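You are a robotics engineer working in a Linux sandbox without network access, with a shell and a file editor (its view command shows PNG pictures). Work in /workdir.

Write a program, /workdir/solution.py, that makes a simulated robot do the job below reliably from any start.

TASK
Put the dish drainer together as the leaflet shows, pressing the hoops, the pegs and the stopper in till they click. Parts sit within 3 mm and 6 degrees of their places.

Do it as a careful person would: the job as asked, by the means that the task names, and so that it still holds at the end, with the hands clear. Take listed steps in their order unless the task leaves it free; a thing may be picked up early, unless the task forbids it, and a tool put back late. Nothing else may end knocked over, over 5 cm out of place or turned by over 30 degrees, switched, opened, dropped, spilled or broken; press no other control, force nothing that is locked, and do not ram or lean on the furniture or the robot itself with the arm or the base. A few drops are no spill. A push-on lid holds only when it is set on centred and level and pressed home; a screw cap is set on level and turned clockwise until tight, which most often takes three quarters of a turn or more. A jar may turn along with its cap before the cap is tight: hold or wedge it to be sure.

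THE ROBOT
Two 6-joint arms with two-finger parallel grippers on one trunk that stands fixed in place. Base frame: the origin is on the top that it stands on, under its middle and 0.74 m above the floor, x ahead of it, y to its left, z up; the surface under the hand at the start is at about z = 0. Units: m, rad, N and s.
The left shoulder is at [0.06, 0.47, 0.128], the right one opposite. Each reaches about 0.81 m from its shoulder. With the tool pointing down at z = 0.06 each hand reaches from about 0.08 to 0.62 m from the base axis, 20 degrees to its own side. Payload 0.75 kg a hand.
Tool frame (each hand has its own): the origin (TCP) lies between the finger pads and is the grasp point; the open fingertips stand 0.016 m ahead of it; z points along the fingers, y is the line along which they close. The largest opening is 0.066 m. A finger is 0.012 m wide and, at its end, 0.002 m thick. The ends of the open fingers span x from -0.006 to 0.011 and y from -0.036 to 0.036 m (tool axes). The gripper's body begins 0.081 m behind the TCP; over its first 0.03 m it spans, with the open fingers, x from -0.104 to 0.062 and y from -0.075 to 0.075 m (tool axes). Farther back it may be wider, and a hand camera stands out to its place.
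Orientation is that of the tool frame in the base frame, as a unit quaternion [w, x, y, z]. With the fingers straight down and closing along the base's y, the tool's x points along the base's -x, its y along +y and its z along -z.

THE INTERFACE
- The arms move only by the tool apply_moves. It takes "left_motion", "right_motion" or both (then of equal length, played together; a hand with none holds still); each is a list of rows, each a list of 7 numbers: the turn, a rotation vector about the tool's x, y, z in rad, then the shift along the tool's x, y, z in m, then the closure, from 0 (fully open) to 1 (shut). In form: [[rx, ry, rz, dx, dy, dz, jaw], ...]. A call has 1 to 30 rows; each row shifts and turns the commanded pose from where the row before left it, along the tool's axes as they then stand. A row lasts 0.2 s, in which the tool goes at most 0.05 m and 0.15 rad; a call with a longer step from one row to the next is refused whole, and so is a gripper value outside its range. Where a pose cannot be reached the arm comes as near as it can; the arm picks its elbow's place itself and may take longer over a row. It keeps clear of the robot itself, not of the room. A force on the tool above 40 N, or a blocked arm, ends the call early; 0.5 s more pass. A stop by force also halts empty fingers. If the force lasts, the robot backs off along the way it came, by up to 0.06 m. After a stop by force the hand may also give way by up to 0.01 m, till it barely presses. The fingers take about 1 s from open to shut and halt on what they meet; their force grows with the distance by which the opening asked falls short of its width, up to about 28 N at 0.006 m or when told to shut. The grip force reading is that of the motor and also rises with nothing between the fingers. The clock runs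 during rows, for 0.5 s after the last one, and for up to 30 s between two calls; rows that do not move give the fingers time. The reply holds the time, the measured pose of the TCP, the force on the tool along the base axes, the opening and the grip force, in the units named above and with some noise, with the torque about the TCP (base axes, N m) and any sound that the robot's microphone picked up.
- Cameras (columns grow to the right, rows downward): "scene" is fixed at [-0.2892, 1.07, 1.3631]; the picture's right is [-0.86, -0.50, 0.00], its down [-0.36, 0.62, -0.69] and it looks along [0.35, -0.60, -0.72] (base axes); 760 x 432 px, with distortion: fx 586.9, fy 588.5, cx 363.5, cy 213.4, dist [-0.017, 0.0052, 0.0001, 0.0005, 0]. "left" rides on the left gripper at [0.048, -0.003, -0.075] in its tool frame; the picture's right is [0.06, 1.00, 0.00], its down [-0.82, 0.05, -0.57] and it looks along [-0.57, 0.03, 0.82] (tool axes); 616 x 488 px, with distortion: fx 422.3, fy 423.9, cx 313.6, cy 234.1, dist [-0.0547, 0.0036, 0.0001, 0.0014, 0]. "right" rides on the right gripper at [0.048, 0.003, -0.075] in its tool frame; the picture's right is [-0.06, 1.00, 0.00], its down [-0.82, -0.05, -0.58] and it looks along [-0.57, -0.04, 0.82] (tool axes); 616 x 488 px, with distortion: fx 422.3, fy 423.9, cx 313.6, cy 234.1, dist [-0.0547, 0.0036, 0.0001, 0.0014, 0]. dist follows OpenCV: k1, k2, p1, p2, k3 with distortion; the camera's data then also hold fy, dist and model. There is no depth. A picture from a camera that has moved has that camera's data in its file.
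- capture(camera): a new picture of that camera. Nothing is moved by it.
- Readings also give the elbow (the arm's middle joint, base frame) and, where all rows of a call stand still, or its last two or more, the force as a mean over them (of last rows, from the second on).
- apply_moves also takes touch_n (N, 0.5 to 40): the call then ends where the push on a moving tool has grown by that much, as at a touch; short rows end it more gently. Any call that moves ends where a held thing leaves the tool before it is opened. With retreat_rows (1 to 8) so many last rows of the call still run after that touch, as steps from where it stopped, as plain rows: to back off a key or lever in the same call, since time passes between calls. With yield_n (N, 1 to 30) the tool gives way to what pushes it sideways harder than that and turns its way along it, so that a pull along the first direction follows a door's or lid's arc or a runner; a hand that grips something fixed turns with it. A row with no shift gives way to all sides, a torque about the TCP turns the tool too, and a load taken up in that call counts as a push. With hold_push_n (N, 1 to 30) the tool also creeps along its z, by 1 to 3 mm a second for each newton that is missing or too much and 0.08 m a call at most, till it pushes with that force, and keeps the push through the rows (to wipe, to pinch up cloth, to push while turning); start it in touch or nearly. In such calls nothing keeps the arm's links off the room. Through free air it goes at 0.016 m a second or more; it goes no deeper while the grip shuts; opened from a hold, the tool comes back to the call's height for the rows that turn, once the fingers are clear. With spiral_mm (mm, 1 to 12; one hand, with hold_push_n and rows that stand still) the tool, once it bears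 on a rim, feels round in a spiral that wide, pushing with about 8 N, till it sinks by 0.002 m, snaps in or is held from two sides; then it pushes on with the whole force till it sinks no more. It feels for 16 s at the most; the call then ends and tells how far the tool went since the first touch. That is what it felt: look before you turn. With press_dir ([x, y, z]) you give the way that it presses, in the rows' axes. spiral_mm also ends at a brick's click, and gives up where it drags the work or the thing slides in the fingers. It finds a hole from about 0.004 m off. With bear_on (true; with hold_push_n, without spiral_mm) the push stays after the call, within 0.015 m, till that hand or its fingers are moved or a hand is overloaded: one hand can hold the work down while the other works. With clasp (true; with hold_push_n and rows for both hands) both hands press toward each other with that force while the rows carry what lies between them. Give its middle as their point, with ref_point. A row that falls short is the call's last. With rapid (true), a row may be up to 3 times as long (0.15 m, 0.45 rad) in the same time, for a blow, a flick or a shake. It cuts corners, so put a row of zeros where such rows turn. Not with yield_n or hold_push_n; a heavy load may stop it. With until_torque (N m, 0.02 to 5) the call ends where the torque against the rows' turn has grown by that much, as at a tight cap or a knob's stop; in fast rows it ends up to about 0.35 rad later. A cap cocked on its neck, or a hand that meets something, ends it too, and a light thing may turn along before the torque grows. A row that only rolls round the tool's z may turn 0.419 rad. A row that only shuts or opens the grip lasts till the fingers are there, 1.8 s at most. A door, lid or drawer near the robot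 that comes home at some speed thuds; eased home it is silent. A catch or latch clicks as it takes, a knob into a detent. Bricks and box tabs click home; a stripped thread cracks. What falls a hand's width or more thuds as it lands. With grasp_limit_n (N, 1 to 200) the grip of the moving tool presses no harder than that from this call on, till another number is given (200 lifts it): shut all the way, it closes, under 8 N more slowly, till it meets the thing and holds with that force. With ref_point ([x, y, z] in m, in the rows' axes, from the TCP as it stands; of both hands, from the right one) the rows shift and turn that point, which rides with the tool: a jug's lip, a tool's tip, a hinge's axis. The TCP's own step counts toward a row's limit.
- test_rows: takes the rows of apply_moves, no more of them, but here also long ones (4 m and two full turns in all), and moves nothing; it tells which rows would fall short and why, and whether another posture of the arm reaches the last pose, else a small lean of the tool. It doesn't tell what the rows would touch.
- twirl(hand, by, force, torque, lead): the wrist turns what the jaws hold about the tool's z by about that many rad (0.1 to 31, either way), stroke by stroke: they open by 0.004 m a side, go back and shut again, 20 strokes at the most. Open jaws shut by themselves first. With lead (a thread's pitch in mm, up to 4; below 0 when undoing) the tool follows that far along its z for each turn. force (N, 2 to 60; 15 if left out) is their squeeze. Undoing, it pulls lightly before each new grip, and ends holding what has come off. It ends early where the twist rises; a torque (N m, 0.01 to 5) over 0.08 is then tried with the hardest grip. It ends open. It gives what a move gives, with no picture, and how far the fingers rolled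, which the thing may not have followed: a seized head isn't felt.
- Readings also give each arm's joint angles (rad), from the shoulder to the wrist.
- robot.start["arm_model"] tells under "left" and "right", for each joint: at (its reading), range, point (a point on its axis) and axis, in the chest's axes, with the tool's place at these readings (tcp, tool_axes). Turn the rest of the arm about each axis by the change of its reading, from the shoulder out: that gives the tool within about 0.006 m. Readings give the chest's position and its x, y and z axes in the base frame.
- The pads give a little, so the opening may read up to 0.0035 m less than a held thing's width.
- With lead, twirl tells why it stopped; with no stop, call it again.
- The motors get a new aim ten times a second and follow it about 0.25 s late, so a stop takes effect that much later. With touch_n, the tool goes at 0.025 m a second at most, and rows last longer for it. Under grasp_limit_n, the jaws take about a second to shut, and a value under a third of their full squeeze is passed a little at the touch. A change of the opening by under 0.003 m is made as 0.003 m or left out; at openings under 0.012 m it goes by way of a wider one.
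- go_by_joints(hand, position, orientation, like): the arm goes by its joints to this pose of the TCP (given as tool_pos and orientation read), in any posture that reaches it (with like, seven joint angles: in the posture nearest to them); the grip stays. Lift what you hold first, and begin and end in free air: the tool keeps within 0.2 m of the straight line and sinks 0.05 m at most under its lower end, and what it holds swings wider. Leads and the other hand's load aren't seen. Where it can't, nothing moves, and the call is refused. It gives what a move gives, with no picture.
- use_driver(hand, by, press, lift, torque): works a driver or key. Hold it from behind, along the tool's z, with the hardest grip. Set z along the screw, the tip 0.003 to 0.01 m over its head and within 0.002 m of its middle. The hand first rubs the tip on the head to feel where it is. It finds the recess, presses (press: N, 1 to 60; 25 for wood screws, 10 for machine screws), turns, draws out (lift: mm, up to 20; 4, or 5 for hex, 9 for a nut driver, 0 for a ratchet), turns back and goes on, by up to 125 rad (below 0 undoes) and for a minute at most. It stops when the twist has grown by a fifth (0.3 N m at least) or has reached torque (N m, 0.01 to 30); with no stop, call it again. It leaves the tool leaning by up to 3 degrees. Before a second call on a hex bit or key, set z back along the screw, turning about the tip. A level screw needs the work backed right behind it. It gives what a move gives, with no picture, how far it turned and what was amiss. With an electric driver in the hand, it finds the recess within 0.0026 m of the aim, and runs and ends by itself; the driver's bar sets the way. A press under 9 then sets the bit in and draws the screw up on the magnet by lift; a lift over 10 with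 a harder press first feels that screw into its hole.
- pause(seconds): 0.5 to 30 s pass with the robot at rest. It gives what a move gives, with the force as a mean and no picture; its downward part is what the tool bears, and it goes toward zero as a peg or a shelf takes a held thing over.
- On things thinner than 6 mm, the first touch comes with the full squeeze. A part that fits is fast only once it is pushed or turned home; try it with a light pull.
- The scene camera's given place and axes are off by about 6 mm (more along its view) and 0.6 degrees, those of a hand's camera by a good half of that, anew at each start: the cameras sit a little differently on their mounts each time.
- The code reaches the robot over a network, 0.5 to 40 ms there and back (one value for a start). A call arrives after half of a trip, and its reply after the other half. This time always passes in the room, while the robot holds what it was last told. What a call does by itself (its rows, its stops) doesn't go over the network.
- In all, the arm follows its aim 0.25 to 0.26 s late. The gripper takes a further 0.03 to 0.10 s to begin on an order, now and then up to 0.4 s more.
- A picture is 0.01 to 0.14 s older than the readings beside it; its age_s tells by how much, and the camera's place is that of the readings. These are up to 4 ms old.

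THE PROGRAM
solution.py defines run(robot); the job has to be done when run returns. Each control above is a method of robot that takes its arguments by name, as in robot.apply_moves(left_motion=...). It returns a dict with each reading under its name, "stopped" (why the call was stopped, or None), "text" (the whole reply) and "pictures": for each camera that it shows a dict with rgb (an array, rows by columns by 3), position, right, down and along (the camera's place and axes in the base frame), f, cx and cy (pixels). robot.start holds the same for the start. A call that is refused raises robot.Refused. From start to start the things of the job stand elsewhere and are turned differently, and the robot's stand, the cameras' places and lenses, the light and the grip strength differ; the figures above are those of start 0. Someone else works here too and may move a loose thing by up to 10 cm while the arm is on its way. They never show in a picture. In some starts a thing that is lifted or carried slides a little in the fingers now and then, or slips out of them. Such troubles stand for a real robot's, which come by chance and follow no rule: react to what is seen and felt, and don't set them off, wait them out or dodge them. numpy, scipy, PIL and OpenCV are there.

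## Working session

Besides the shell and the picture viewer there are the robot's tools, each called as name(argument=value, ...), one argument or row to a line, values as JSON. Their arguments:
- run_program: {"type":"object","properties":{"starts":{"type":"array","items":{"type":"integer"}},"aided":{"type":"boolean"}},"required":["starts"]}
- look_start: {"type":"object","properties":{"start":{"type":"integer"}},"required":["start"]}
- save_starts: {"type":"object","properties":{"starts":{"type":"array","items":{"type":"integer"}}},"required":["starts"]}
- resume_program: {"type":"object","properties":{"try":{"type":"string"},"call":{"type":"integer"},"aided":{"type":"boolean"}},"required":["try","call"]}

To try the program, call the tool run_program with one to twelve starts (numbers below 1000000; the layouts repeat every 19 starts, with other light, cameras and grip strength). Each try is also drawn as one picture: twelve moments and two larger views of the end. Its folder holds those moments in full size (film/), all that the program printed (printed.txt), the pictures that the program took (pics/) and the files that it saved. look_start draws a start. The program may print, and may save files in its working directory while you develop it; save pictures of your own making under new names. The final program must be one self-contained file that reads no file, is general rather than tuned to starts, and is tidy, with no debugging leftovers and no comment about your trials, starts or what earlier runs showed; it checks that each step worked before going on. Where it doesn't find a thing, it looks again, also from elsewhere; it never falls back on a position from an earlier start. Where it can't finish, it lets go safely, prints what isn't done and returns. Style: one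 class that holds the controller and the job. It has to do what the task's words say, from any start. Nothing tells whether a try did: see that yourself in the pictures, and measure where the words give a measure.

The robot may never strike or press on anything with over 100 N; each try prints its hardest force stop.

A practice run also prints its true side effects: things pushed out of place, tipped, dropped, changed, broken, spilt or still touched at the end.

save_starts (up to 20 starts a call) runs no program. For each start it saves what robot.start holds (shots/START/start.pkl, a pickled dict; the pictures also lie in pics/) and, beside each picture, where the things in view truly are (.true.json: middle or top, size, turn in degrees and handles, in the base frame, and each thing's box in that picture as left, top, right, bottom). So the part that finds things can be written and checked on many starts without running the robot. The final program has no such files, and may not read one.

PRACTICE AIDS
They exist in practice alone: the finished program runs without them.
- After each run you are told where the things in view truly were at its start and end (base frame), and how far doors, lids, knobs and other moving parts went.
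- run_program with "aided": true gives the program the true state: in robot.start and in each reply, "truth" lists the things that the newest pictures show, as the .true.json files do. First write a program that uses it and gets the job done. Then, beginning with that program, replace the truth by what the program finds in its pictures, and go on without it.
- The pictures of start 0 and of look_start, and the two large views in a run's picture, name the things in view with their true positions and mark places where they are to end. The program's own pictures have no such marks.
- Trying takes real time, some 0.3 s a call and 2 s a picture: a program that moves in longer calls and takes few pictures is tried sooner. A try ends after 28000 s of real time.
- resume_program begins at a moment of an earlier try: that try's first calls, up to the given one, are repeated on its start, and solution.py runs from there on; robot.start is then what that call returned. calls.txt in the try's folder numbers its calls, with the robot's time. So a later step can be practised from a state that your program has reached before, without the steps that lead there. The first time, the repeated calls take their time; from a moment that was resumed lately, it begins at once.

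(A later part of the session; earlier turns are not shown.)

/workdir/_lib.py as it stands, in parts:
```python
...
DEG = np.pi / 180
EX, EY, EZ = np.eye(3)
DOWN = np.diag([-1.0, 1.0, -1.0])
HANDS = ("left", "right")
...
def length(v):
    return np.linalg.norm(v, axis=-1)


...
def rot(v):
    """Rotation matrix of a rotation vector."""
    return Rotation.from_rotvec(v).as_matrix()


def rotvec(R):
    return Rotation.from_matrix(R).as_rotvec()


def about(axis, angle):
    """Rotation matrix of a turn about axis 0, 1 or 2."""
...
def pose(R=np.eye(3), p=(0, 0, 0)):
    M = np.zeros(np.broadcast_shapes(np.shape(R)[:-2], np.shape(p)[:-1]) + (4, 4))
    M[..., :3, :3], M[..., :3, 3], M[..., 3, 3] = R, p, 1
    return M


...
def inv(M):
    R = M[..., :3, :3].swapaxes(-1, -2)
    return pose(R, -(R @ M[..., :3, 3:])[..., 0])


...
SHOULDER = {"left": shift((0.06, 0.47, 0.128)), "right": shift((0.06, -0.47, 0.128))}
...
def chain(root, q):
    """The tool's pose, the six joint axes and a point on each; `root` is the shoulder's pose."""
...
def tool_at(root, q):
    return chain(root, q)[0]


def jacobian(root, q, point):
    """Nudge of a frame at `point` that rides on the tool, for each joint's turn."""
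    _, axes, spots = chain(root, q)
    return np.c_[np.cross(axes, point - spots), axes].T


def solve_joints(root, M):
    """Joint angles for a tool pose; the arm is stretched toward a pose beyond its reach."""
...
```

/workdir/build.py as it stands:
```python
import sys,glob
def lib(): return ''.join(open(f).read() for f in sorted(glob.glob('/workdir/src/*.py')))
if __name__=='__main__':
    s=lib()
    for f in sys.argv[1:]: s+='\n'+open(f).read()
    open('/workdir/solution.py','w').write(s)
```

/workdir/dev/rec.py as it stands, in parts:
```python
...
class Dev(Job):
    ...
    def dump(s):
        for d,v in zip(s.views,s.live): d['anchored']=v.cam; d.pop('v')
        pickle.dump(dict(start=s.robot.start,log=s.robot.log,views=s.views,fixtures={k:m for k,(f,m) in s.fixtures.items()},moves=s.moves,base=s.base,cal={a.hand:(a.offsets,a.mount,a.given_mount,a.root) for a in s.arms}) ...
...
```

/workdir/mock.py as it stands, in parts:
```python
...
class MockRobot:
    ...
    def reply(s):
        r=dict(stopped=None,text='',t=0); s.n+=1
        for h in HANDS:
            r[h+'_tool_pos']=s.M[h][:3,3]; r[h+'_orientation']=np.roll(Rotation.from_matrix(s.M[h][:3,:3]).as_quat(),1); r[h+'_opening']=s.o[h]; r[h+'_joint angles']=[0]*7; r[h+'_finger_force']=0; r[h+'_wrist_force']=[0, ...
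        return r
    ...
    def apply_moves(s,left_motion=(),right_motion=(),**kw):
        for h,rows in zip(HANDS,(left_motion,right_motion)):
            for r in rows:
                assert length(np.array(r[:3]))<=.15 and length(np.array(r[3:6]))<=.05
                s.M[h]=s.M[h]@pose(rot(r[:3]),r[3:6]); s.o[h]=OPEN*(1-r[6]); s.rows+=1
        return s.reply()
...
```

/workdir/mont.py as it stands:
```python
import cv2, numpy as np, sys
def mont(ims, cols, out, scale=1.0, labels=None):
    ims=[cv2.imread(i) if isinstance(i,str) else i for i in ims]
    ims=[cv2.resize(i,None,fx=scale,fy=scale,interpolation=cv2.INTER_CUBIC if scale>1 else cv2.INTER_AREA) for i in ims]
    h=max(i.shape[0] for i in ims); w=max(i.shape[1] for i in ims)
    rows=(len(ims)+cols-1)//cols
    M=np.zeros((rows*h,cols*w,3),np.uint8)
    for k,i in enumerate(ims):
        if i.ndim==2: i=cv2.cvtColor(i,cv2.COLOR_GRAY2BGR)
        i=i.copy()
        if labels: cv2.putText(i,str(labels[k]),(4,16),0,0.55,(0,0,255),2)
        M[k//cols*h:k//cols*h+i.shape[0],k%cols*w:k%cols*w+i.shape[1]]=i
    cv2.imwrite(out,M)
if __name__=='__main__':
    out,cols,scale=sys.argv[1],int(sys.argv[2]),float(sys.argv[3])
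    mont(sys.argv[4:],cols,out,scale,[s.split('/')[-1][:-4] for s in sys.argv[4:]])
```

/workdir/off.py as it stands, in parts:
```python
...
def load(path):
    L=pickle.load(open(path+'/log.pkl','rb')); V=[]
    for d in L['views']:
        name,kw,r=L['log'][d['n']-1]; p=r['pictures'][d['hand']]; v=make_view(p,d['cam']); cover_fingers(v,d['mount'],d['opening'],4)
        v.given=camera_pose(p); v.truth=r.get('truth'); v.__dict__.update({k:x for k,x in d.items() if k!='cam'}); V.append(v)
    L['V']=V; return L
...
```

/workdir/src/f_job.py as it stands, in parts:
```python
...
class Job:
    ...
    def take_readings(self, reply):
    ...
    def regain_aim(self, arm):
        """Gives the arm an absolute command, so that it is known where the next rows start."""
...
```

View /workdir/runs/005_start1/film.png

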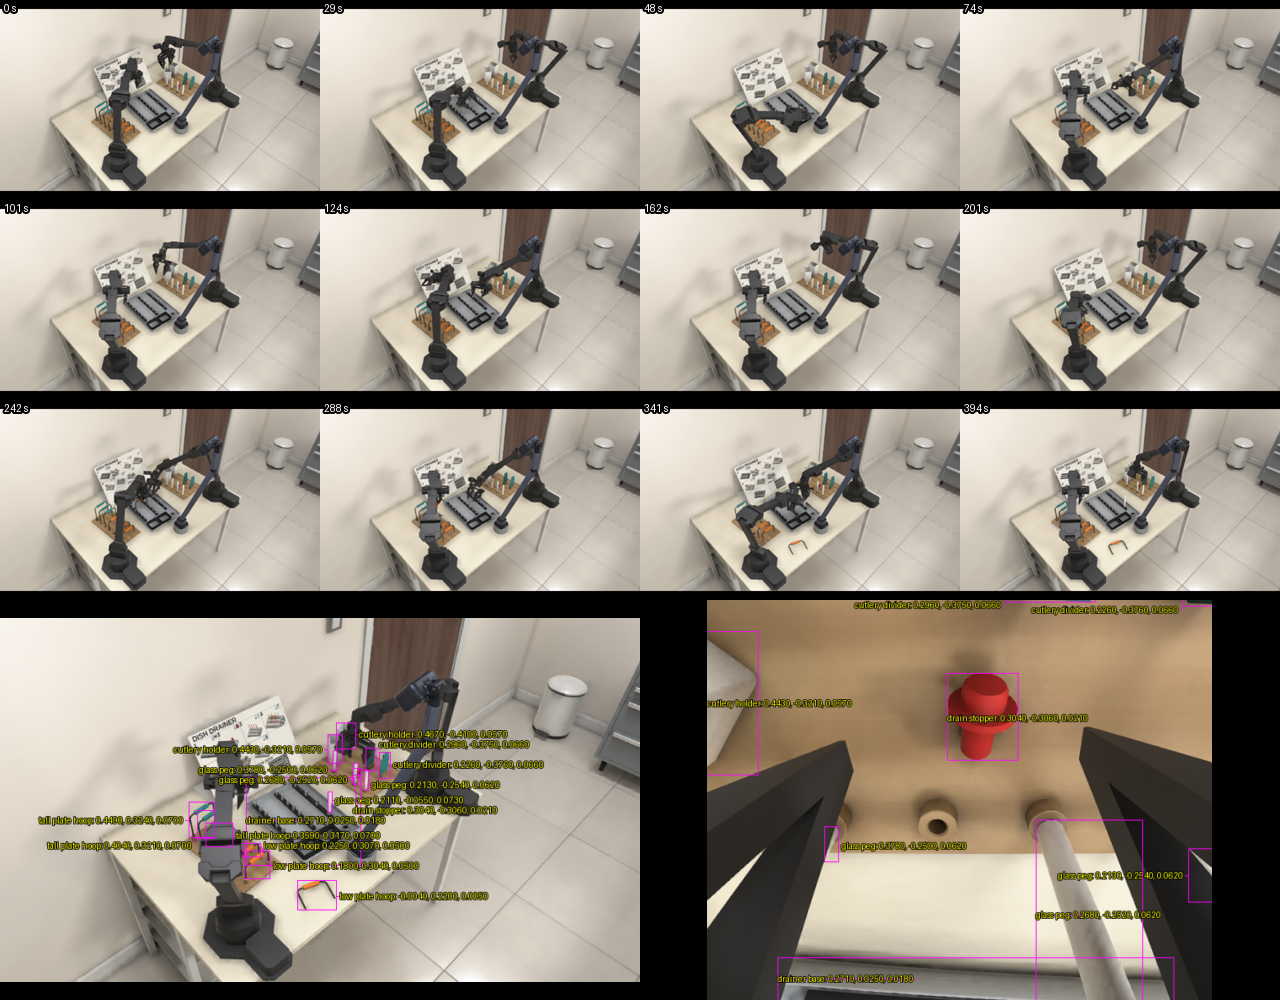

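```bash
cd /workdir && cat > a1.py <<'E'
from pf import *
L=load('runs/005_start1'); V=L['V']
for i,v in enumerate(V):
    if v.tag: print(i,v.n,v.hand,v.tag,[h and h[0] for h in v.held])
for name,kw,r in L['log']:
    for t in r.get('truth') or []:
        if 'stopper' in t['name']: print(t['centre'],t.get('yaw'),t.get('tilt'),end=' | ')
print()
ims=[]
for v in V:
    if 'low hoop' in v.tag and ('over' in v.tag or 'press' in v.tag or 'seated' in v.tag):
        ims.append(v.rgb[:,:,::-1])
mont(ims,3,'v/a.png',0.9)
E
OMP_NUM_THREADS=1 python3 a1.py
```

```text
32 78 left pick low hoop [None, None]
33 85 left pick low hoop ['low hoop', None]
34 88 right hover low hoop ['low hoop', None]
35 90 right hover low hoop ['low hoop', None]
36 92 right hover low hoop ['low hoop', None]
37 93 left hover low hoop ['low hoop', None]
38 99 right over low hoop ['low hoop', None]
39 127 right press low hoop ['low hoop', None]
40 133 right seated low hoop [None, None]
41 136 right seated low hoop [None, None]
42 140 right pick peg [None, None]
43 147 right pick peg [None, 'peg']
44 151 left hover peg [None, 'peg']
45 153 left hover peg [None, 'peg']
46 155 left hover peg [None, 'peg']
47 156 right hover peg [None, 'peg']
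48 160 left over peg [None, 'peg']
49 188 left press peg [None, 'peg']
50 194 left seated peg [None, None]
51 196 left seated peg [None, None]
52 200 right pick stopper [None, None]
```

View /workdir/v/a.png

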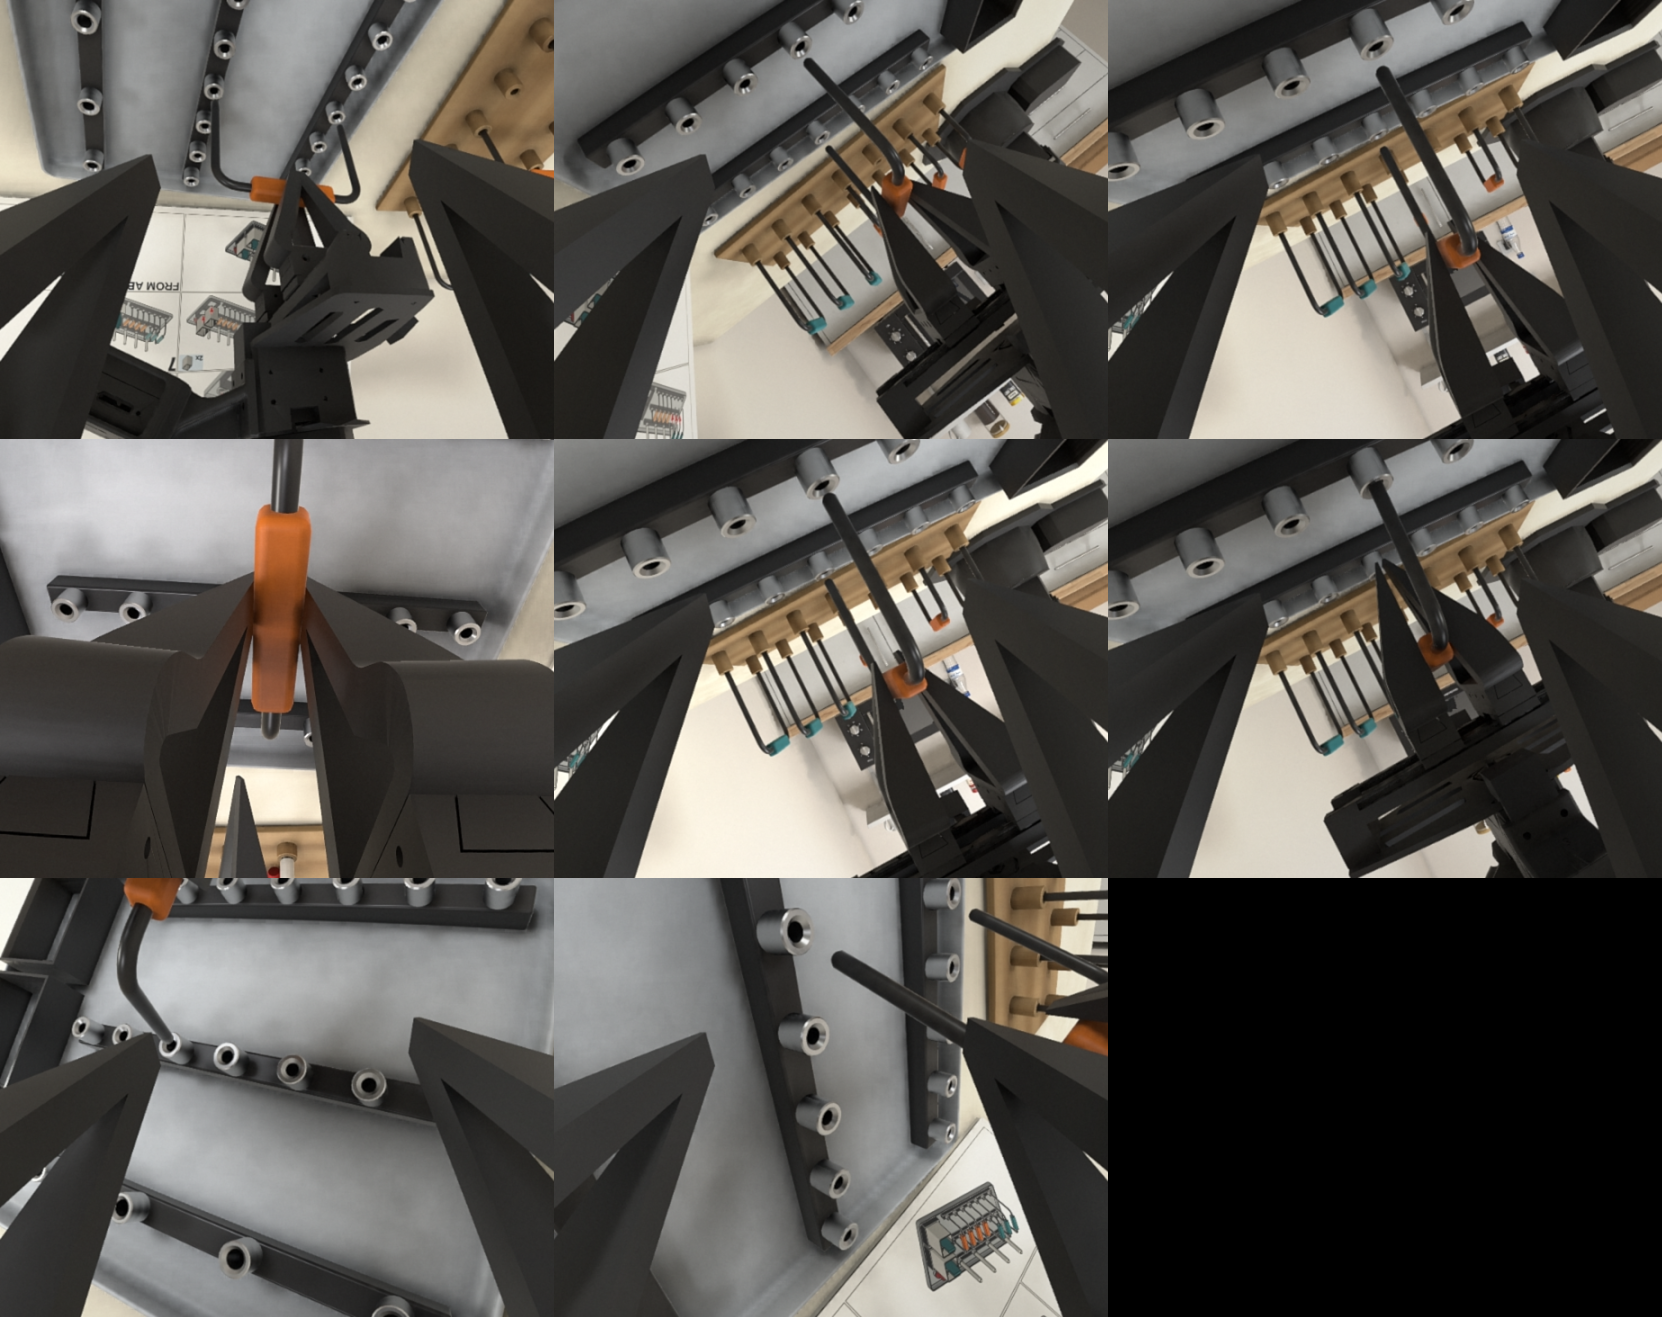

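```bash
cd /workdir && cat > a2.py <<'E'
from off import *
def table(path):
    L=pickle.load(open(path+'/log.pkl','rb')); rows={h:[] for h in HANDS}
    for n,hand,q0,q,aim,aims,tag in L['moves']:
        r=L['log'][n-1][2]
        if r['stopped']: break
        T=tool_at(SHOULDER[hand],q); J=jacobian(SHOULDER[hand],q,T[:3,3]); W=np.r_[r[hand+'_wrist_force'],r[hand+'_ft_torque']]
        rows[hand].append(dict(n=n,q0=q0,q=q,aim=aim,aims=aims,tag=tag,tau=J.T@W,W=W,T=T))
    return rows
def gbasis(hand,q):
    T,ax,sp=chain(SHOULDER[hand],q); g=-EZ
    # first moments: upper arm (two directions), forearm, hand z, hand x
    up=about(2,q[0])@about(1,q[1]); fore=about(2,q[0])@about(1,q[1]+q[2])
    vecs=[(1,up[:,2]),(1,up[:,0]),(2,fore[:,2]),(4,T[:3,2]),(5,T[:3,0]),(5,T[:3,1])]
    return np.array([[ax[j]@np.cross(v,g) if j<=last else 0 for last,v in vecs] for j in range(6)])
if __name__=='__main__':
  for p in sys.argv[1:]:
    R=table(p)
    for h in HANDS:
        rows=R[h]; print(p,h,len(rows))
        G=np.array([gbasis(h,r['q']) for r in rows]); tau=np.array([r['tau'] for r in rows]); e=np.array([r['q']-r['aim'] for r in rows])
        for j in range(6):
            A=np.c_[tau[:,j],G[:,j],np.ones(len(rows))]; x=np.linalg.lstsq(A,e[:,j],rcond=1e-6)[0]
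            print('  j',j,'c mrad/Nm %.2f'%(x[0]*1e3),'g',x[1:-1]*1e3,'const %.2f'%(x[-1]*1e3),'res %.2f of %.2f'%((A@x-e[:,j]).std()*1e3,e[:,j].std()*1e3))
E
OMP_NUM_THREADS=1 python3 a2.py runs/005_start0 runs/005_start1; python3 - <<'E'
import pickle
L=pickle.load(open('/workdir/runs/005_start1/log.pkl','rb')); print(L['log'][104][2]['text']); print(L['start']['arm_model'])
E
```

```text
runs/005_start0 left 80
  j 0 c mrad/Nm 1.77 g [0. 0. 0. 0. 0. 0.] const 1.28 res 2.48 of 2.64
  j 1 c mrad/Nm 5.43 g [ 4.11  4.1  30.49  1.64 -4.85 -7.38] const -20.65 res 11.30 of 24.67
  j 2 c mrad/Nm 3.24 g [-0.    0.   11.85  0.43 -0.1  -1.14] const -4.43 res 3.13 of 10.41
  j 3 c mrad/Nm 1.50 g [ 0.   -0.    0.   12.3   0.48  0.89] const 1.29 res 3.23 of 4.70
  j 4 c mrad/Nm 1.04 g [-0.    0.   -0.    7.34 -1.47 -3.63] const 2.98 res 4.89 of 5.68
  j 5 c mrad/Nm -12.03 g [-0.   -0.    0.    0.   -2.23 -2.52] const 1.10 res 4.51 of 4.62
runs/005_start0 right 121
  j 0 c mrad/Nm 0.98 g [0. 0. 0. 0. 0. 0.] const -0.30 res 1.96 of 2.02
  j 1 c mrad/Nm 4.07 g [  7.09 -55.78  86.1   -1.25  -0.45  -4.34] const -9.77 res 14.84 of 21.31
  j 2 c mrad/Nm 2.72 g [ 0.   -0.    8.77  9.56 -1.08  3.25] const -8.10 res 6.43 of 10.81
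  j 3 c mrad/Nm 7.36 g [ 0.   -0.   -0.    8.26 -1.78  1.28] const -1.72 res 3.40 of 4.46
  j 4 c mrad/Nm -0.30 g [-0.    0.    0.    1.67  0.79 -1.77] const 5.78 res 5.52 of 5.65
  j 5 c mrad/Nm 19.60 g [ 0.   -0.    0.    0.   -0.65 -2.72] const 0.82 res 3.66 of 3.85
runs/005_start1 left 69
  j 0 c mrad/Nm 1.83 g [0. 0. 0. 0. 0. 0.] const -1.43 res 3.48 of 3.63
  j 1 c mrad/Nm 4.57 g [ 11.43 -44.55 135.96  17.8   -5.29  -6.56] const -75.39 res 10.68 of 23.54
  j 2 c mrad/Nm 3.06 g [-0.   -0.   21.81  4.91 -1.59  0.38] const -16.20 res 3.67 of 11.00
  j 3 c mrad/Nm 4.75 g [-0.   -0.    0.    1.28  5.87 -0.78] const 2.16 res 4.30 of 5.05
  j 4 c mrad/Nm 0.71 g [-0.    0.    0.    8.3  -0.73  3.46] const 1.34 res 4.95 of 5.31
  j 5 c mrad/Nm 70.67 g [  0.     0.     0.     0.   -10.99   4.  ] const -3.30 res 5.46 of 6.46
runs/005_start1 right 67
  j 0 c mrad/Nm 0.18 g [0. 0. 0. 0. 0. 0.] const -0.74 res 2.09 of 2.10
  j 1 c mrad/Nm 4.67 g [  2.03 -40.94  21.19   7.57  -4.7   -2.12] const 27.99 res 10.25 of 24.10
  j 2 c mrad/Nm 2.67 g [ 0.   -0.   -1.66 -1.99 -1.09  0.33] const 7.47 res 3.31 of 9.15
  j 3 c mrad/Nm 0.01 g [-0.    0.    0.   10.03 -0.35  3.58] const 1.49 res 2.67 of 4.08
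  j 4 c mrad/Nm 0.54 g [ 0.    0.    0.   15.82 -2.16 -0.87] const 0.19 res 4.39 of 4.73
  j 5 c mrad/Nm 45.91 g [ 0.   -0.    0.    0.   -1.87 -2.33] const -0.75 res 3.14 of 3.55
t: 231.3
left_tool_pos: [0.3175, 0.0667, 0.1]
left_orientation: [0.008, 0.713, 0.701, -0.025]
left_wrist_force: [3.1, -3.4, 12.2]
left_mean force: [3.09, -3.21, 12.92]
left_ft_torque: [0.37, 0.2, 0.0]
left_opening: 0.011
left_finger_force: 33.0
left_joint angles: [0.984, 0.443, 0.0, 1.379, 0.047, 1.295, -0.616]
left_elbow: [0.1612, 0.318, 0.374]
right_tool_pos: [0.3435, -0.03, 0.0972]
right_orientation: [0.143, -0.524, 0.717, 0.436]
right_wrist_force: [7.2, 5.7, -2.0]
right_mean force: [7.33, 5.65, -3.32]
right_ft_torque: [0.05, 0.19, 0.18]
right_opening: 0.066
right_finger_force: 0.0
right_joint angles: [0.707, 0.452, 0.0, 1.677, 1.161, 0.962, -1.25]
right_elbow: [0.2, -0.3501, 0.372]
left joints allow a turn about the tool's z of: [2.443, -3.665]
chest position: [-0.0001, 0.0, 0.128]
chest axes: [[1.0, 0.0, 0.0001], [0.0, 1.0, 0.0], [-0.0001, 0.0, 1.0]]
{'left': {'at': [0.8978, 0.26477, 0.0, 1.18037, 0.00035, 1.71182, 0.8971], 'range': [[-3.05433, 3.05433], [-1.81514, 1.22173], [0.0, 0.0], [0.03491, 3.10669], [-3.05433, 3.05433], [-1.8326, 2.19911], [-3.05433, 3.05433]], 'point': [[0.06, 0.47, -0.048], [0.06, 0.47, 0.0], [0.06, 0.47, 0.0], [0.1448, 0.3637, 0.274], [0.2684, 0.2085, 0.2991], [0.3303, 0.1309, 0.3116], [0.3292, 0.1322, 0.2069]], 'axis': [[0.0, 0.0, -1.0], [0.782, 0.6233, 0.0], [0.0, 0.0, 0.0], [0.782, 0.6233, 0.0], [-0.6184, 0.7758, -0.1254], [0.782, 0.6233, -0.0003], [0.0098, -0.0118, 0.9999]], 'slides': [False, False, False, False, False, False, False], 'tcp': [0.3284, 0.1333, 0.1119], 'tool_axes': [[-1.0, 0.0, 0.009], [0.0001, 0.9999, 0.0118], [-0.009, 0.0118, -0.9999]]}, 'right':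 {'at': [0.87668, 0.1597, 0.0, 1.18194, 0.00105, 1.81218, 0.87406], 'range': [[-3.05433, 3.05433], [-1.81514, 1.22173], [0.0, 0.0], [0.03491, 3.10669], [-3.05433, 3.05433], [-1.8326, 2.19911], [-3.05433, 3.05433]], 'point': [[0.06, -0.47, -0.048], [0.06, -0.47, 0.0], [0.06, -0.47, 0.0], [0.1281, -0.3882, 0.2868], [0.2527, -0.2385, 0.3322], [0.315, -0.1636, 0.3549], [0.3141, -0.1645, 0.2502]], 'axis': [[0.0, 0.0, 1.0], [-0.7686, 0.6397, 0.0], [0.0, 0.0, 0.0], [-0.7686, 0.6397, 0.0], [0.623, 0.7485, 0.2273], [-0.7687, 0.6396, 0.001], [-0.0085, -0.0087, -0.9999]], 'slides': [False, False, False, False, False, False, False], 'tcp': [0.3134, -0.1654, 0.1552], 'tool_axes': [[-1.0, -0.002, 0.0077], [-0.0021, 1.0, -0.0087], [-0.0077, -0.0087, -0.9999]]}}
```

```bash
cd /workdir && cat > a3.py <<'E'
from a2 import *
np.set_printoptions(precision=1,suppress=True,linewidth=220,formatter={'float':lambda x:'%6.1f'%x})
R=table(sys.argv[1]); rows=R[sys.argv[2]]; a,b=int(sys.argv[3]),int(sys.argv[4]); prev=None
for r in rows:
    if prev is not None and a<=r['n']<=b:
        cl=lambda x: np.clip(x*1e3,-99,99)
        print('%3d %2d'%(r['n'],len(r['aims'])),'dq',cl(r['q']-r['q0']),'e',(r['q']-r['aim'])*1e3,'tau',r['tau'][:5],'r %.2f'%length(r['T'][:2,3]-SHOULDER[sys.argv[2]][:2,3]))
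    prev=r
E
OMP_NUM_THREADS=1 python3 a3.py runs/005_start0 right 20 290
```

```text
 24 17 dq [  90.8   99.0   91.9   99.0  -99.0   99.0] e [  -4.0    4.2   -7.5   -8.6   10.3    2.0] tau [  -0.2   -0.9   -1.2    0.1   -0.2] r 0.38
 27 32 dq [  99.0   99.0  -99.0  -99.0   99.0  -99.0] e [  -1.6    7.9    6.1    9.1    3.8    0.9] tau [  -1.3    0.3    2.0    0.5    1.4] r 0.48
 29 30 dq [ -19.3  -16.8   91.3   99.0  -99.0   99.0] e [  -1.7   35.0    1.4    2.4    3.5   -3.4] tau [   0.7    0.0   -2.1   -0.3   -1.3] r 0.51
 31 29 dq [ -99.0   34.4  -99.0   99.0   99.0  -99.0] e [   1.2    6.8   11.9   -1.7   -1.1    1.0] tau [  -0.0    1.1    3.5    0.3    2.1] r 0.49
 33 15 dq [  99.0  -41.3   99.0  -99.0  -99.0   99.0] e [  -7.4   36.1    0.8    0.8   -2.7   -0.6] tau [   1.2    0.8   -1.8   -0.3   -1.1] r 0.51
 35 18 dq [ -99.0  -53.3  -99.0   99.0   99.0  -99.0] e [   3.3    5.8   10.4   -7.4    1.0    5.3] tau [   0.5    1.2    3.3    0.1    1.8] r 0.49
 38 33 dq [ -99.0   80.7   99.0   99.0   50.1   99.0] e [  -0.3    0.1    1.1   -6.8    3.6    3.9] tau [  -0.2   -1.6   -1.5    0.5   -0.0] r 0.49
 40  6 dq [  15.0  -99.0   99.0   14.0  -67.4  -58.3] e [  -4.8   33.3   -5.1   -9.9    7.9    7.9] tau [  -1.5    0.9   -1.9    0.4   -1.6] r 0.45
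 42 10 dq [ -63.2   99.0  -99.0  -40.4  -54.9   99.0] e [   1.2    1.8   16.0   -2.4    4.3   -5.0] tau [   1.4    0.4    2.6   -0.5    1.8] r 0.51
 57 12 dq [ -99.0  -99.0  -99.0  -99.0   99.0   99.0] e [  -1.4   29.7    9.3   -1.0    0.9   -7.1] tau [   0.0    1.9    1.8   -0.3    0.2] r 0.39
 59 11 dq [  99.0   99.0  -99.0  -99.0   99.0  -99.0] e [  -2.2    4.5    8.3   -0.5    2.9    6.3] tau [   0.4    1.1    3.2    0.0    1.8] r 0.41
 61  6 dq [ -99.0   -8.1  -99.0  -65.8   72.6   11.3] e [  -1.9   30.9   11.2    3.7    0.9   -3.3] tau [  -0.0    2.2    1.9   -0.1    0.2] r 0.41
 63 12 dq [ -99.0  -99.0   99.0   99.0   99.0  -99.0] e [   2.2   27.3   -7.5   -4.3    0.2    1.0] tau [  -0.3    0.0   -2.2    0.1   -1.7] r 0.28
 65  9 dq [  99.0   99.0   11.2  -93.9  -31.6    5.3] e [  -5.1   -4.8    3.0    1.3    0.7   -0.3] tau [  -0.3   -0.6   -0.7   -0.0    0.2] r 0.31
 67  9 dq [ -99.0  -99.0   99.0  -99.0   99.0  -99.0] e [  -0.9   19.6   -2.1    2.8   -2.3    1.1] tau [   0.4    0.4   -2.1    0.2   -1.4] r 0.22
 69  9 dq [  99.0  -99.0   19.0   38.0  -99.0  -99.0] e [   2.1   21.4   -5.7   -3.6    9.3    4.1] tau [  -0.1    0.2   -2.0   -0.1   -1.0] r 0.21
 82 32 dq [  97.3   99.0  -58.7   99.0  -99.0   99.0] e [  -3.0    2.5    0.2   -5.0    3.3   -2.9] tau [  -0.4   -1.3   -1.4    0.4   -0.0] r 0.57
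 84 26 dq [  99.0   54.2  -99.0  -99.0   69.0   99.0] e [  -3.3    6.2   14.4   14.0    2.4   -4.1] tau [  -1.3    0.5    2.8    0.5    1.7] r 0.59
 86 19 dq [ -48.4  -99.0   99.0  -99.0  -99.0  -99.0] e [   3.6   42.3   -2.4    2.1    7.6    9.7] tau [   1.1    1.4   -1.5   -0.2   -1.0] r 0.54
130 39 dq [ -99.0   84.7  -99.0   99.0  -99.0   99.0] e [   2.0    2.9   17.9    0.5    1.3   -5.9] tau [   1.1   -0.5    1.8   -0.2    1.1] r 0.58
133 33 dq [  99.0   99.0  -99.0  -99.0   99.0   99.0] e [  -0.8    8.4   12.8    2.8    7.0    5.8] tau [  -1.4   -0.0    2.5    0.4    2.2] r 0.59
136  1 dq [   0.0    0.0    0.0    0.0    0.0    0.0] e [  -0.8    8.4   12.8    2.8    7.0    5.8] tau [  -1.0    0.8    3.1    0.6    2.2] r 0.59
137 18 dq [ -99.0  -99.0   99.0   99.0   99.0   20.4] e [   1.7   32.4   -4.5    3.4   -1.6   -2.0] tau [   1.2    0.3   -2.5   -0.3   -2.1] r 0.36
139  1 dq [   0.1   -0.7    2.6    0.7    3.0    2.4] e [   1.9   31.7   -1.9    4.1    1.4    0.4] tau [   1.2    0.1   -2.6   -0.2   -1.7] r 0.35
140  4 dq [ -33.1    9.8   58.0  -13.1  -75.3    3.0] e [   2.5    4.7   -3.6    5.6    7.1    0.4] tau [   0.3   -1.4   -1.5   -0.3    0.0] r 0.35
141  5 dq [ -23.3    4.2   46.8  -14.6  -61.2    6.2] e [   1.9   -2.4    1.6    2.7    3.0    0.2] tau [   0.5   -1.0   -1.3   -0.2   -0.0] r 0.35
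142  5 dq [ -15.7   14.1   22.4   -4.5  -35.9    3.0] e [   1.1   -1.2    0.7    5.5    2.9   -1.8] tau [   0.2   -1.2   -1.3   -0.3    0.0] r 0.35
143  1 dq [  -0.6   -1.6    2.3   -0.7   -3.5   -1.9] e [   0.5   -2.9    3.0    4.7   -0.6   -3.7] tau [   0.6   -1.2   -1.5   -0.2   -0.1] r 0.35
144  8 dq [  -0.1  -56.2  -67.6   14.7   99.0  -68.2] e [   0.5   28.3   19.1    0.4   -4.4   -0.7] tau [  -0.1    1.4    1.4    0.4   -0.1] r 0.35
146 26 dq [ -99.0   99.0  -99.0   99.0  -99.0  -99.0] e [   1.7   -0.9   26.3   -2.5   -3.6    0.9] tau [   0.8    0.0    1.1    0.2    1.1] r 0.63
155  2 dq [  -0.4    4.4   -3.4    1.1    2.6    3.8] e [   1.1   -1.9   26.9   -1.4   -6.2    0.9] tau [   0.1    0.1    2.0    0.1    1.8] r 0.63
156  2 dq [   0.2    8.0    3.1    0.3   -1.8   -0.5] e [   0.6    4.5    1.9   -1.3    5.2    2.8] tau [   0.0   -2.1   -2.1   -0.0   -0.9] r 0.63
157  2 dq [  -0.9   -0.1   13.3    3.6  -19.1   -8.1] e [  -0.8   34.2    7.7    2.7   -2.7   -4.7] tau [   1.2   -1.8   -3.6    0.2   -2.4] r 0.63
158  2 dq [   0.1    0.9   -9.9    0.4    9.0   -0.7] e [  -3.1   39.2   15.4    7.9    3.0   -7.4] tau [  -0.2    3.1    3.0    0.1    1.3] r 0.63
159  2 dq [   0.6    1.2   -3.3  -10.6   -1.1   14.3] e [  -3.2   42.4   12.8   -0.3    1.5    1.3] tau [  -0.2    0.2   -1.6   -0.0   -1.5] r 0.63
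160  2 dq [   1.4   -0.7    0.5    1.1    0.1   -5.4] e [  -2.8   44.1   13.7   -5.3   -3.7    1.9] tau [   0.2   -0.0   -2.9   -0.0   -2.6] r 0.63
161  2 dq [   0.1    0.2    0.4    6.7    7.8    1.2] e [  -2.2   46.6   14.4   -2.3    1.4    3.2] tau [  -0.2    2.2    0.9   -0.0   -0.2] r 0.63
162  2 dq [  -1.7    0.4   -3.1   -0.6    0.7    0.3] e [   0.8   49.6   12.0    2.0    6.6    4.1] tau [   0.1    3.3    2.7    0.2    1.0] r 0.63
164  2 dq [   0.3   -5.7   11.8   -2.2  -14.2   -0.9] e [   0.2   48.9   -0.8    0.7   11.2    4.5] tau [  -0.2   -1.2   -4.1   -0.1   -3.1] r 0.63
165  3 dq [   1.1    4.4   16.4   -4.8  -21.8    3.6] e [   0.8    5.1    5.0   -8.5    1.3    8.5] tau [  -0.5   -1.9   -2.0   -0.1   -0.9] r 0.63
166  2 dq [  -1.9   -2.2    8.7    8.0   -7.8   -4.1] e [  -0.6   48.8    7.4   -3.1   -0.9    3.6] tau [   0.6   -0.8   -3.9    0.0   -3.1] r 0.63
167  3 dq [   0.5   -1.4    4.4   -1.6   -4.7    1.3] e [  -0.2   46.9    4.4   -4.5    2.4    4.6] tau [   0.4   -0.6   -3.7   -0.0   -2.9] r 0.63
168  3 dq [  -0.2   -0.4    5.9    0.7   -8.1    0.1] e [  -0.4   45.9    2.9   -3.6    2.2    4.4] tau [   0.4   -0.8   -3.6    0.0   -2.7] r 0.63
169  3 dq [   0.2   -0.3    4.9   -0.4   -4.6    0.7] e [  -0.2   45.0    0.6   -3.8    5.4    4.7] tau [   0.0   -0.8   -3.6   -0.1   -2.7] r 0.63
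170  3 dq [   0.3   -3.4   13.9   -1.8  -12.6    1.0] e [   0.0   40.8    7.5   -5.4    0.6    5.5] tau [   0.0   -1.3   -4.2   -0.2   -3.0] r 0.63
171  3 dq [  -0.6    0.3   -0.3    2.4   -1.0   -1.4] e [  -0.5   40.3    0.4   -2.8    7.3    3.7] tau [   0.0   -2.1   -4.5   -0.1   -2.9] r 0.63
172  3 dq [   0.1    1.0   -1.8   -0.0    0.8    0.0] e [  -0.4   40.3   -8.1   -2.7   15.7    3.5] tau [  -0.6   -0.9   -2.9   -0.3   -2.0] r 0.63
173  3 dq [   0.1   -6.2   14.5   -0.9  -17.4    0.7] e [  -0.4   33.1   -0.3   -3.4    6.0    3.8] tau [   0.4   -2.8   -4.3    0.0   -2.4] r 0.63
174  3 dq [   0.5   -1.4    4.5   -2.8   -7.0    1.2] e [   0.2   30.7   -2.2   -6.0    6.6    4.7] tau [   0.6   -3.0   -4.6    0.1   -2.6] r 0.63
175  3 dq [  -0.8   -1.2    3.3    3.4   -5.7   -1.8] e [  -0.6   28.3   -5.3   -2.4    8.4    2.7] tau [  -0.2   -3.5   -4.7   -0.1   -2.5] r 0.63
176  3 dq [   0.2    0.1    1.4   -0.3   -6.3   -0.2] e [  -0.4   27.2  -10.1   -2.6    9.5    2.2] tau [   0.3   -4.5   -5.2    0.0   -2.6] r 0.63
177  3 dq [  -0.0   -1.8    4.6   -0.4   -7.2    0.5] e [  -0.4   24.2  -11.6   -2.8    9.7    2.4] tau [   0.3   -4.1   -4.8   -0.0   -2.3] r 0.63
178  3 dq [   0.3   -2.8    7.7   -1.9  -11.3    1.0] e [  -0.1   20.0   -9.9   -4.5    5.8    3.1] tau [  -0.6   -5.2   -5.8   -0.3   -2.8] r 0.63
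179  3 dq [  -0.4   -2.1    4.8    1.2   -5.9   -1.3] e [  -0.5   16.4  -10.9   -3.1    7.2    1.4] tau [   0.5   -5.9   -5.9    0.1   -2.5] r 0.63
180  3 dq [  -0.1   -0.8    2.5   -1.3   -3.3    0.7] e [  -0.6   14.0  -14.2   -4.2   11.1    1.7] tau [  -0.0   -5.3   -4.5   -0.1   -1.6] r 0.63
181  3 dq [   0.3   -1.0    5.6   -0.9  -13.7    0.6] e [  -0.3   11.5  -14.2   -4.9    4.5    2.0] tau [  -0.1   -7.1   -6.9   -0.2   -3.0] r 0.64
182  3 dq [  -0.3    0.3    0.9    0.5   -4.6    0.8] e [  -0.6   10.1  -18.7   -4.2    7.1    2.5] tau [  -0.2   -7.0   -6.7   -0.2   -2.9] r 0.64
183  3 dq [   0.4   -4.3    9.9   -3.0  -11.7    4.4] e [  -0.2    4.1  -14.2   -7.0    2.5    6.6] tau [  -0.7   -8.1   -7.4   -0.3   -3.0] r 0.64
184  3 dq [   0.4   -0.7    2.2   -1.7   -3.1    1.4] e [   0.2    1.7  -17.3   -8.5    6.5    7.7] tau [  -0.2   -8.6   -7.6   -0.2   -3.0] r 0.64
185  3 dq [   0.0   -5.6   12.0   -0.5   -6.4    0.8] e [   0.2   -5.7  -10.5   -8.7    7.1    8.1] tau [  -0.0   -9.5   -7.1   -0.2   -2.3] r 0.63
186  3 dq [  -0.4   -2.0    4.6    1.2   -5.8   -1.4] e [  -0.2   -9.6  -10.9   -7.3    8.2    6.4] tau [   0.1   -9.9   -6.8   -0.1   -1.9] r 0.63
187  3 dq [   0.1    0.9   -1.6   -0.0    0.7    0.0] e [  -0.1  -10.7  -17.4   -7.1   15.9    6.1] tau [   0.8  -10.2   -5.7    0.0   -0.8] r 0.63
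188  3 dq [   0.3    0.3   -0.1   -1.0   -0.3    2.7] e [   0.2  -12.5  -22.4   -7.9   22.4    8.5] tau [  -0.1  -11.5   -6.4   -0.1   -1.0] r 0.63
189  3 dq [   0.4   -3.3    8.4   -2.4  -11.0    2.3] e [   0.7  -17.8  -18.7  -10.0   18.3   10.4] tau [   0.2  -11.3   -6.8   -0.1   -1.4] r 0.63
190  3 dq [  -0.4   -1.5    4.1    3.7   -5.9   -9.2] e [   0.3  -21.5  -19.2   -6.1   19.1    0.9] tau [   0.2  -11.5   -5.8   -0.1   -0.5] r 0.63
192  3 dq [   0.6   -0.0   -1.6   -1.8    8.9    3.7] e [  -0.4   26.1    9.6   -3.4   10.2    5.5] tau [   0.6    3.5    5.2    0.3    2.8] r 0.63
193  1 dq [  -0.2   -1.7    3.4   -0.0   -1.7   -0.0] e [  -0.6   24.4   13.0   -3.4    8.5    5.5] tau [   0.2    0.6    1.4    0.1    0.8] r 0.63
194  8 dq [   5.2  -99.0   91.3   -1.7   46.9    2.6] e [  -1.2   49.1   -5.6   -4.4    0.5    0.6] tau [  -0.4   -0.3   -3.2   -0.2   -2.5] r 0.61
201  1 dq [   0.0   -0.0   -0.3    0.0    0.3   -0.0] e [  -1.0   48.8   -5.4   -4.5    0.7    0.8] tau [   0.1    0.0   -0.1    0.1   -0.1] r 0.61
202 19 dq [ -99.0  -99.0   99.0   45.2   99.0  -99.0] e [  -1.9    4.0  -10.0   -1.5   12.7   -0.9] tau [   0.3   -1.4   -1.6    0.0   -0.3] r 0.42
204  1 dq [   0.0    0.0    0.0    0.0    0.0    0.0] e [  -1.9    4.0  -10.0   -1.5   12.7   -0.9] tau [  -0.0   -0.6   -1.0   -0.1   -0.2] r 0.42
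205  4 dq [   6.5   18.9   61.6  -15.4  -80.6    8.3] e [  -3.5   -0.4   -1.3   -0.6    5.1   -5.2] tau [   0.1   -1.5   -1.5    0.1   -0.2] r 0.41
206  5 dq [   6.2   19.3   34.3   -1.0  -53.1    8.8] e [   2.4   -2.1   -1.5   -6.1    6.4    0.7] tau [  -0.2   -1.3   -1.4   -0.1   -0.1] r 0.41
207  5 dq [   0.8   23.1   14.4    1.2  -31.4    2.3] e [   6.4    4.9   -8.2   -6.0   11.4    7.7] tau [  -0.2   -1.9   -1.7   -0.1   -0.1] r 0.42
208  2 dq [  -7.9  -11.1    3.4    6.6   -4.7  -12.3] e [   1.2   39.8   -3.2    0.1    6.2   -2.7] tau [   0.1    0.6   -1.6   -0.1   -1.3] r 0.42
209  2 dq [  -0.8    3.7    5.5   -6.8   -3.4    2.1] e [  -2.2    0.2   -0.7   -1.8    3.1   -5.1] tau [  -0.6   -1.2   -1.0   -0.2    0.0] r 0.41
210  1 dq [   1.4    2.2   -1.1   -2.1    1.0    4.9] e [  -0.8    2.4   -1.8   -3.9    4.1   -0.3] tau [  -0.1   -1.5   -0.9   -0.1   -0.1] r 0.41
211  8 dq [   2.4  -43.9  -83.9   -1.3   99.0   -1.0] e [   1.5   41.1   10.0   -5.9   -2.1    0.2] tau [   0.4    2.3    1.6    0.2   -0.1] r 0.42
214 34 dq [  99.0   99.0  -99.0   26.3   99.0  -99.0] e [  -5.2   13.8    1.1    1.0    7.8   -1.2] tau [  -0.1    2.3    4.2   -0.1    2.8] r 0.53
222  3 dq [  -2.0   -1.3   14.4   -2.0   -7.1    0.4] e [   0.9   55.8  -14.3   -0.9   12.8   -1.0] tau [   0.4   -1.0   -3.9    0.1   -3.1] r 0.52
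223  2 dq [   0.2   -6.6   14.9   -0.5  -11.1   -1.4] e [   0.3   55.7  -14.7   -5.9   13.4   -2.1] tau [   0.3   -1.1   -4.1   -0.0   -3.1] r 0.52
224  2 dq [  -0.8   -4.2   13.7    3.5  -14.2    3.5] e [  -1.0   54.2  -13.0   -3.5   10.0   -1.9] tau [   0.2   -0.8   -3.8   -0.1   -3.0] r 0.52
225  2 dq [   0.9   -0.6    1.5   -3.1    6.7   -1.1] e [  -3.2   53.6  -11.5   -3.4    2.4    0.7] tau [  -0.0   -0.2   -3.2    0.0   -3.1] r 0.52
226  2 dq [   1.3   -5.4    7.3    1.5  -10.7    1.5] e [  -2.5   49.1   -3.8   -4.4    4.5    3.1] tau [   0.4   -0.2   -3.2    0.1   -2.8] r 0.52
228  2 dq [  -1.2   20.1   -2.3    1.4    0.6   -1.0] e [   0.9   19.8  -15.8   -3.4    9.7    4.5] tau [  -0.0   -0.8    0.1   -0.1    0.5] r 0.52
229  3 dq [   0.1   -3.0    3.5   -2.1   -4.5    0.3] e [   0.6   61.1  -22.2   -4.1   16.3    5.8] tau [   0.0   -1.0   -4.0    0.0   -3.1] r 0.52
230  2 dq [  -0.1   -5.6   12.4    1.8  -13.0   -7.9] e [   0.1   59.9  -21.7   -3.6   16.7   -0.9] tau [  -0.2   -0.5   -3.7   -0.2   -3.0] r 0.52
231  2 dq [  -0.7   -4.5   20.2   -0.9  -21.2   10.1] e [  -1.1   55.8  -13.6   -3.8   10.0    1.4] tau [   0.0   -1.1   -4.0   -0.1   -3.0] r 0.52
232  6 dq [   2.4    7.5   42.1   -1.4  -47.9   -1.5] e [  -2.0    9.3   -4.0   -5.4    3.9    5.3] tau [   0.3   -1.5   -1.8    0.1   -0.7] r 0.52
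233  3 dq [  -0.5    1.2    7.1   -1.3   -6.7   -2.0] e [  -2.5    8.9   -2.5   -6.7    4.4    3.3] tau [  -0.4   -1.1   -0.6   -0.2    0.1] r 0.52
234  3 dq [   0.6    1.5    1.0   -0.5   -5.3    0.8] e [  -1.9    8.6   -6.8   -7.2    6.2    4.2] tau [  -0.5   -2.7   -2.3   -0.3   -0.6] r 0.52
235  3 dq [   0.1   -0.5    1.3   -0.5   -3.6   -1.8] e [  -1.9    6.3  -10.9   -7.7    9.7    2.5] tau [  -0.5   -6.7   -5.1   -0.4   -1.1] r 0.52
236  3 dq [   0.2   -2.7    5.5   -0.5   -5.6   -1.5] e [  -1.7    1.7  -10.5   -8.2   11.1    1.1] tau [  -0.2   -8.8   -6.4   -0.3   -1.3] r 0.52
238  3 dq [  -0.0    0.6   -0.8    0.0    0.2   -0.0] e [  -0.8   34.4   -1.1   -3.8    5.1    1.3] tau [  -0.2   -1.2   -1.9   -0.2   -1.1] r 0.52
239  1 dq [   0.1   -0.3    0.5   -0.0   -0.2    0.2] e [  -0.6   34.2   -0.7   -3.8    4.9    1.5] tau [  -0.4    0.5   -0.4   -0.2   -0.5] r 0.52
240  8 dq [  -0.3  -31.5  -99.0    0.5   99.0   -3.4] e [  -0.5   49.8    8.2   -3.2    0.3   -2.2] tau [  -0.1    2.7    1.8   -0.1    0.1] r 0.52
247  1 dq [   0.0    0.0    0.0    0.0    0.0    0.0] e [  -1.0   49.0    8.9   -2.0   -1.3   -2.6] tau [   0.3    2.5    1.6    0.1    0.0] r 0.52
249 50 dq [ -99.0  -99.0   99.0  -99.0  -22.2   99.0] e [   0.4   30.7   -6.2    1.5    6.7   -4.9] tau [   0.5    0.1   -2.6   -0.2   -1.6] r 0.33
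251  1 dq [  -0.2   -1.9    3.8   -1.7   -3.6    3.5] e [   0.2   28.8   -2.4   -0.2    3.1   -1.4] tau [   0.2   -0.0   -2.7   -0.2   -1.6] r 0.33
252  5 dq [ -13.6   33.7   57.5    0.4  -67.7    4.5] e [   2.2    9.0  -11.7    2.3   10.1   -2.2] tau [  -0.1   -1.0   -1.2   -0.3    0.1] r 0.33
253  5 dq [ -14.1    2.5   54.4   -2.5  -58.3    0.5] e [  -1.1    2.0   -8.6    5.5   12.4   -4.5] tau [   0.1   -0.8   -1.4   -0.1   -0.2] r 0.33
254  5 dq [  -2.1   13.3   28.5   -7.0  -39.9    4.1] e [   2.2    3.6  -10.7    4.1   14.0   -3.5] tau [   0.5   -1.1   -1.3    0.1    0.0] r 0.33
255  2 dq [   0.0    0.0    0.0    0.0    0.0    0.0] e [   3.4    2.6  -11.2    4.5   15.5   -3.5] tau [   0.4   -1.2   -1.5    0.1   -0.1] r 0.33
256  2 dq [  -4.7    3.9   -0.0   -0.8   -4.5   -0.5] e [   0.4    4.7  -12.0    4.6   13.5   -4.0] tau [   0.1   -0.8   -1.1   -0.1    0.0] r 0.33
257  1 dq [   1.9    0.5    2.5   -6.1   -2.8    3.1] e [   2.4    5.2   -9.5   -1.6   10.7   -0.9] tau [   0.1   -2.0   -2.4   -0.3   -0.2] r 0.33
258  8 dq [  -1.3  -58.6  -88.3    6.8   99.0  -31.1] e [   1.1   29.7    8.7   -1.6    4.8    0.5] tau [  -0.2    1.7    1.4    0.1   -0.4] r 0.33
261 40 dq [  99.0   99.0  -99.0   99.0   29.2  -99.0] e [  -0.1    8.3    7.6   -4.1    9.2    0.9] tau [   0.0    1.6    3.8   -0.2    2.9] r 0.52
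269  3 dq [  -3.7   -0.4   21.1    2.9  -14.6   -0.0] e [   2.2   42.8   -8.2   -5.3    9.3   -4.3] tau [  -0.6   -1.0   -3.6   -0.1   -2.7] r 0.52
270  2 dq [  -0.8   -0.3   11.8    0.6   -5.6    1.0] e [   2.1   46.8   -7.5   -5.9   13.1    3.7] tau [   0.2   -1.2   -3.9    0.2   -2.9] r 0.52
271  2 dq [  -1.1   -9.3   19.8    5.5  -20.6   -5.8] e [   1.6   42.2    0.9   -1.4    4.6    0.9] tau [  -0.1   -0.2   -2.8    0.1   -2.5] r 0.52
272  2 dq [  -0.3    2.9  -16.1   -6.2   11.8    1.1] e [   1.1   48.6   -6.0    1.2   15.5    1.4] tau [  -0.4    1.7    0.6   -0.2   -0.3] r 0.52
273  2 dq [   0.9    9.7    1.1   -0.1   -3.3    8.5] e [  -2.0   13.8   -3.8   -5.4   11.9    3.3] tau [   0.0    1.2    3.2   -0.2    2.4] r 0.52
274  2 dq [   0.2   -2.1   -0.3    3.3   10.4   -4.7] e [  -1.9   52.0   -1.8   -4.2    8.5    4.1] tau [  -0.2    2.1    1.0   -0.2   -0.3] r 0.52
275  2 dq [   0.5   -2.8   -3.5   -0.2    0.6   -4.8] e [  -1.1   53.1   -4.2   -3.9   14.4    1.4] tau [  -0.1    2.7    2.1   -0.1    0.4] r 0.52
276  2 dq [   0.1   -8.1    2.4    2.5  -10.6   -1.5] e [  -0.4   45.7   -2.0   -0.8    7.0   -2.2] tau [   0.2   -0.4   -2.8    0.1   -2.2] r 0.52
278  4 dq [  -0.6   -0.2   12.3   -1.8   -9.9    0.8] e [  -0.3   45.2  -10.7    2.8   10.5   -1.9] tau [  -0.3   -0.8   -3.5    0.2   -2.7] r 0.52
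279  3 dq [   0.6   -3.0   10.6   -2.2   -9.4   -0.4] e [   0.4   42.8  -15.7    1.4   12.9    2.7] tau [  -0.1   -1.5   -3.4    0.2   -2.4] r 0.52
280  4 dq [  -0.5   -5.2   10.2    5.3  -13.5   -1.7] e [   0.7    5.8  -21.5   -0.6   11.7    3.3] tau [  -0.6   -6.5   -6.3    0.3   -2.4] r 0.52
281  5 dq [   0.5  -10.5   19.3    1.1  -20.9   -2.8] e [   1.5   -6.6  -22.7    6.8    5.1    3.5] tau [  -0.1   -8.8   -6.8    0.7   -1.8] r 0.52
282 10 dq [  -5.6  -26.6   51.1    5.4  -52.3   -9.3] e [  -2.9  -38.4  -28.4   12.9    0.4    3.6] tau [  -0.8  -16.9  -12.7    0.9   -2.8] r 0.52
```

```bash
cd /workdir && cat > dev/e3.py <<'E'
def both(job,aims,n=1,still=0):
    rows={}
    for arm,aim in zip(job.arms,aims):
        P=tool_at(arm.given_root,np.vstack([np.linspace(arm.aim,aim,n+1)]+[aim]*still)); S=inv(P[:-1])@P[1:]
        rows[arm.hand+'_motion']=np.c_[rotvec(S[:,:3,:3]),S[:,:3,3],np.zeros(len(S))].tolist(); arm.aim=aim
    job.take_readings(job.robot.apply_moves(**rows))
    DATA.append((job.tag,n,[(a.aim,a.q,np.r_[job.reply[a.hand+'_wrist_force'],job.reply[a.hand+'_ft_torque']]) for a in job.arms]))
DATA=[]
def exp(job):
    for arm in job.arms: job.regain_aim(arm)
    rng=np.random.default_rng(0)
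    for k,(x,y,z,tilt) in enumerate(((0.33,0.09,0.2,0),(0.2,0.25,0.2,0),(0.36,0.1,0.2,30))):
        Q=[solve_joints(a.root,pose(rot(np.array([-s*tilt*DEG*.8,-tilt*DEG*.5,0]))@DOWN,(x,s*y,z))) for a,s in zip(job.arms,(1,-1))]
        job.tag='go'; both(job,Q,20)
        scale=np.array([1,3,1.6,1,1,1])*1e-3
        job.tag='stair%d'%k
        for d in np.r_[np.arange(1,11),np.arange(9,-17,-1),np.arange(-15,5)]: both(job,[q+d*scale*np.array([1,1,-1,1,1,1]) for q in Q])
        if k<2:
          for n in (1,5):
            job.tag='rand%d_%d'%(k,n)
            for i in range(24): both(job,[q+rng.uniform(-16,10,6)*scale for q in Q],n)
    pickle.dump(DATA,open('data.pkl','wb'))
E
python3 build.py dev/rec.py dev/e3.py; df -h /workdir | tail -1
```

```text
/dev/vda        252G  1.9G   80G   3% /
```

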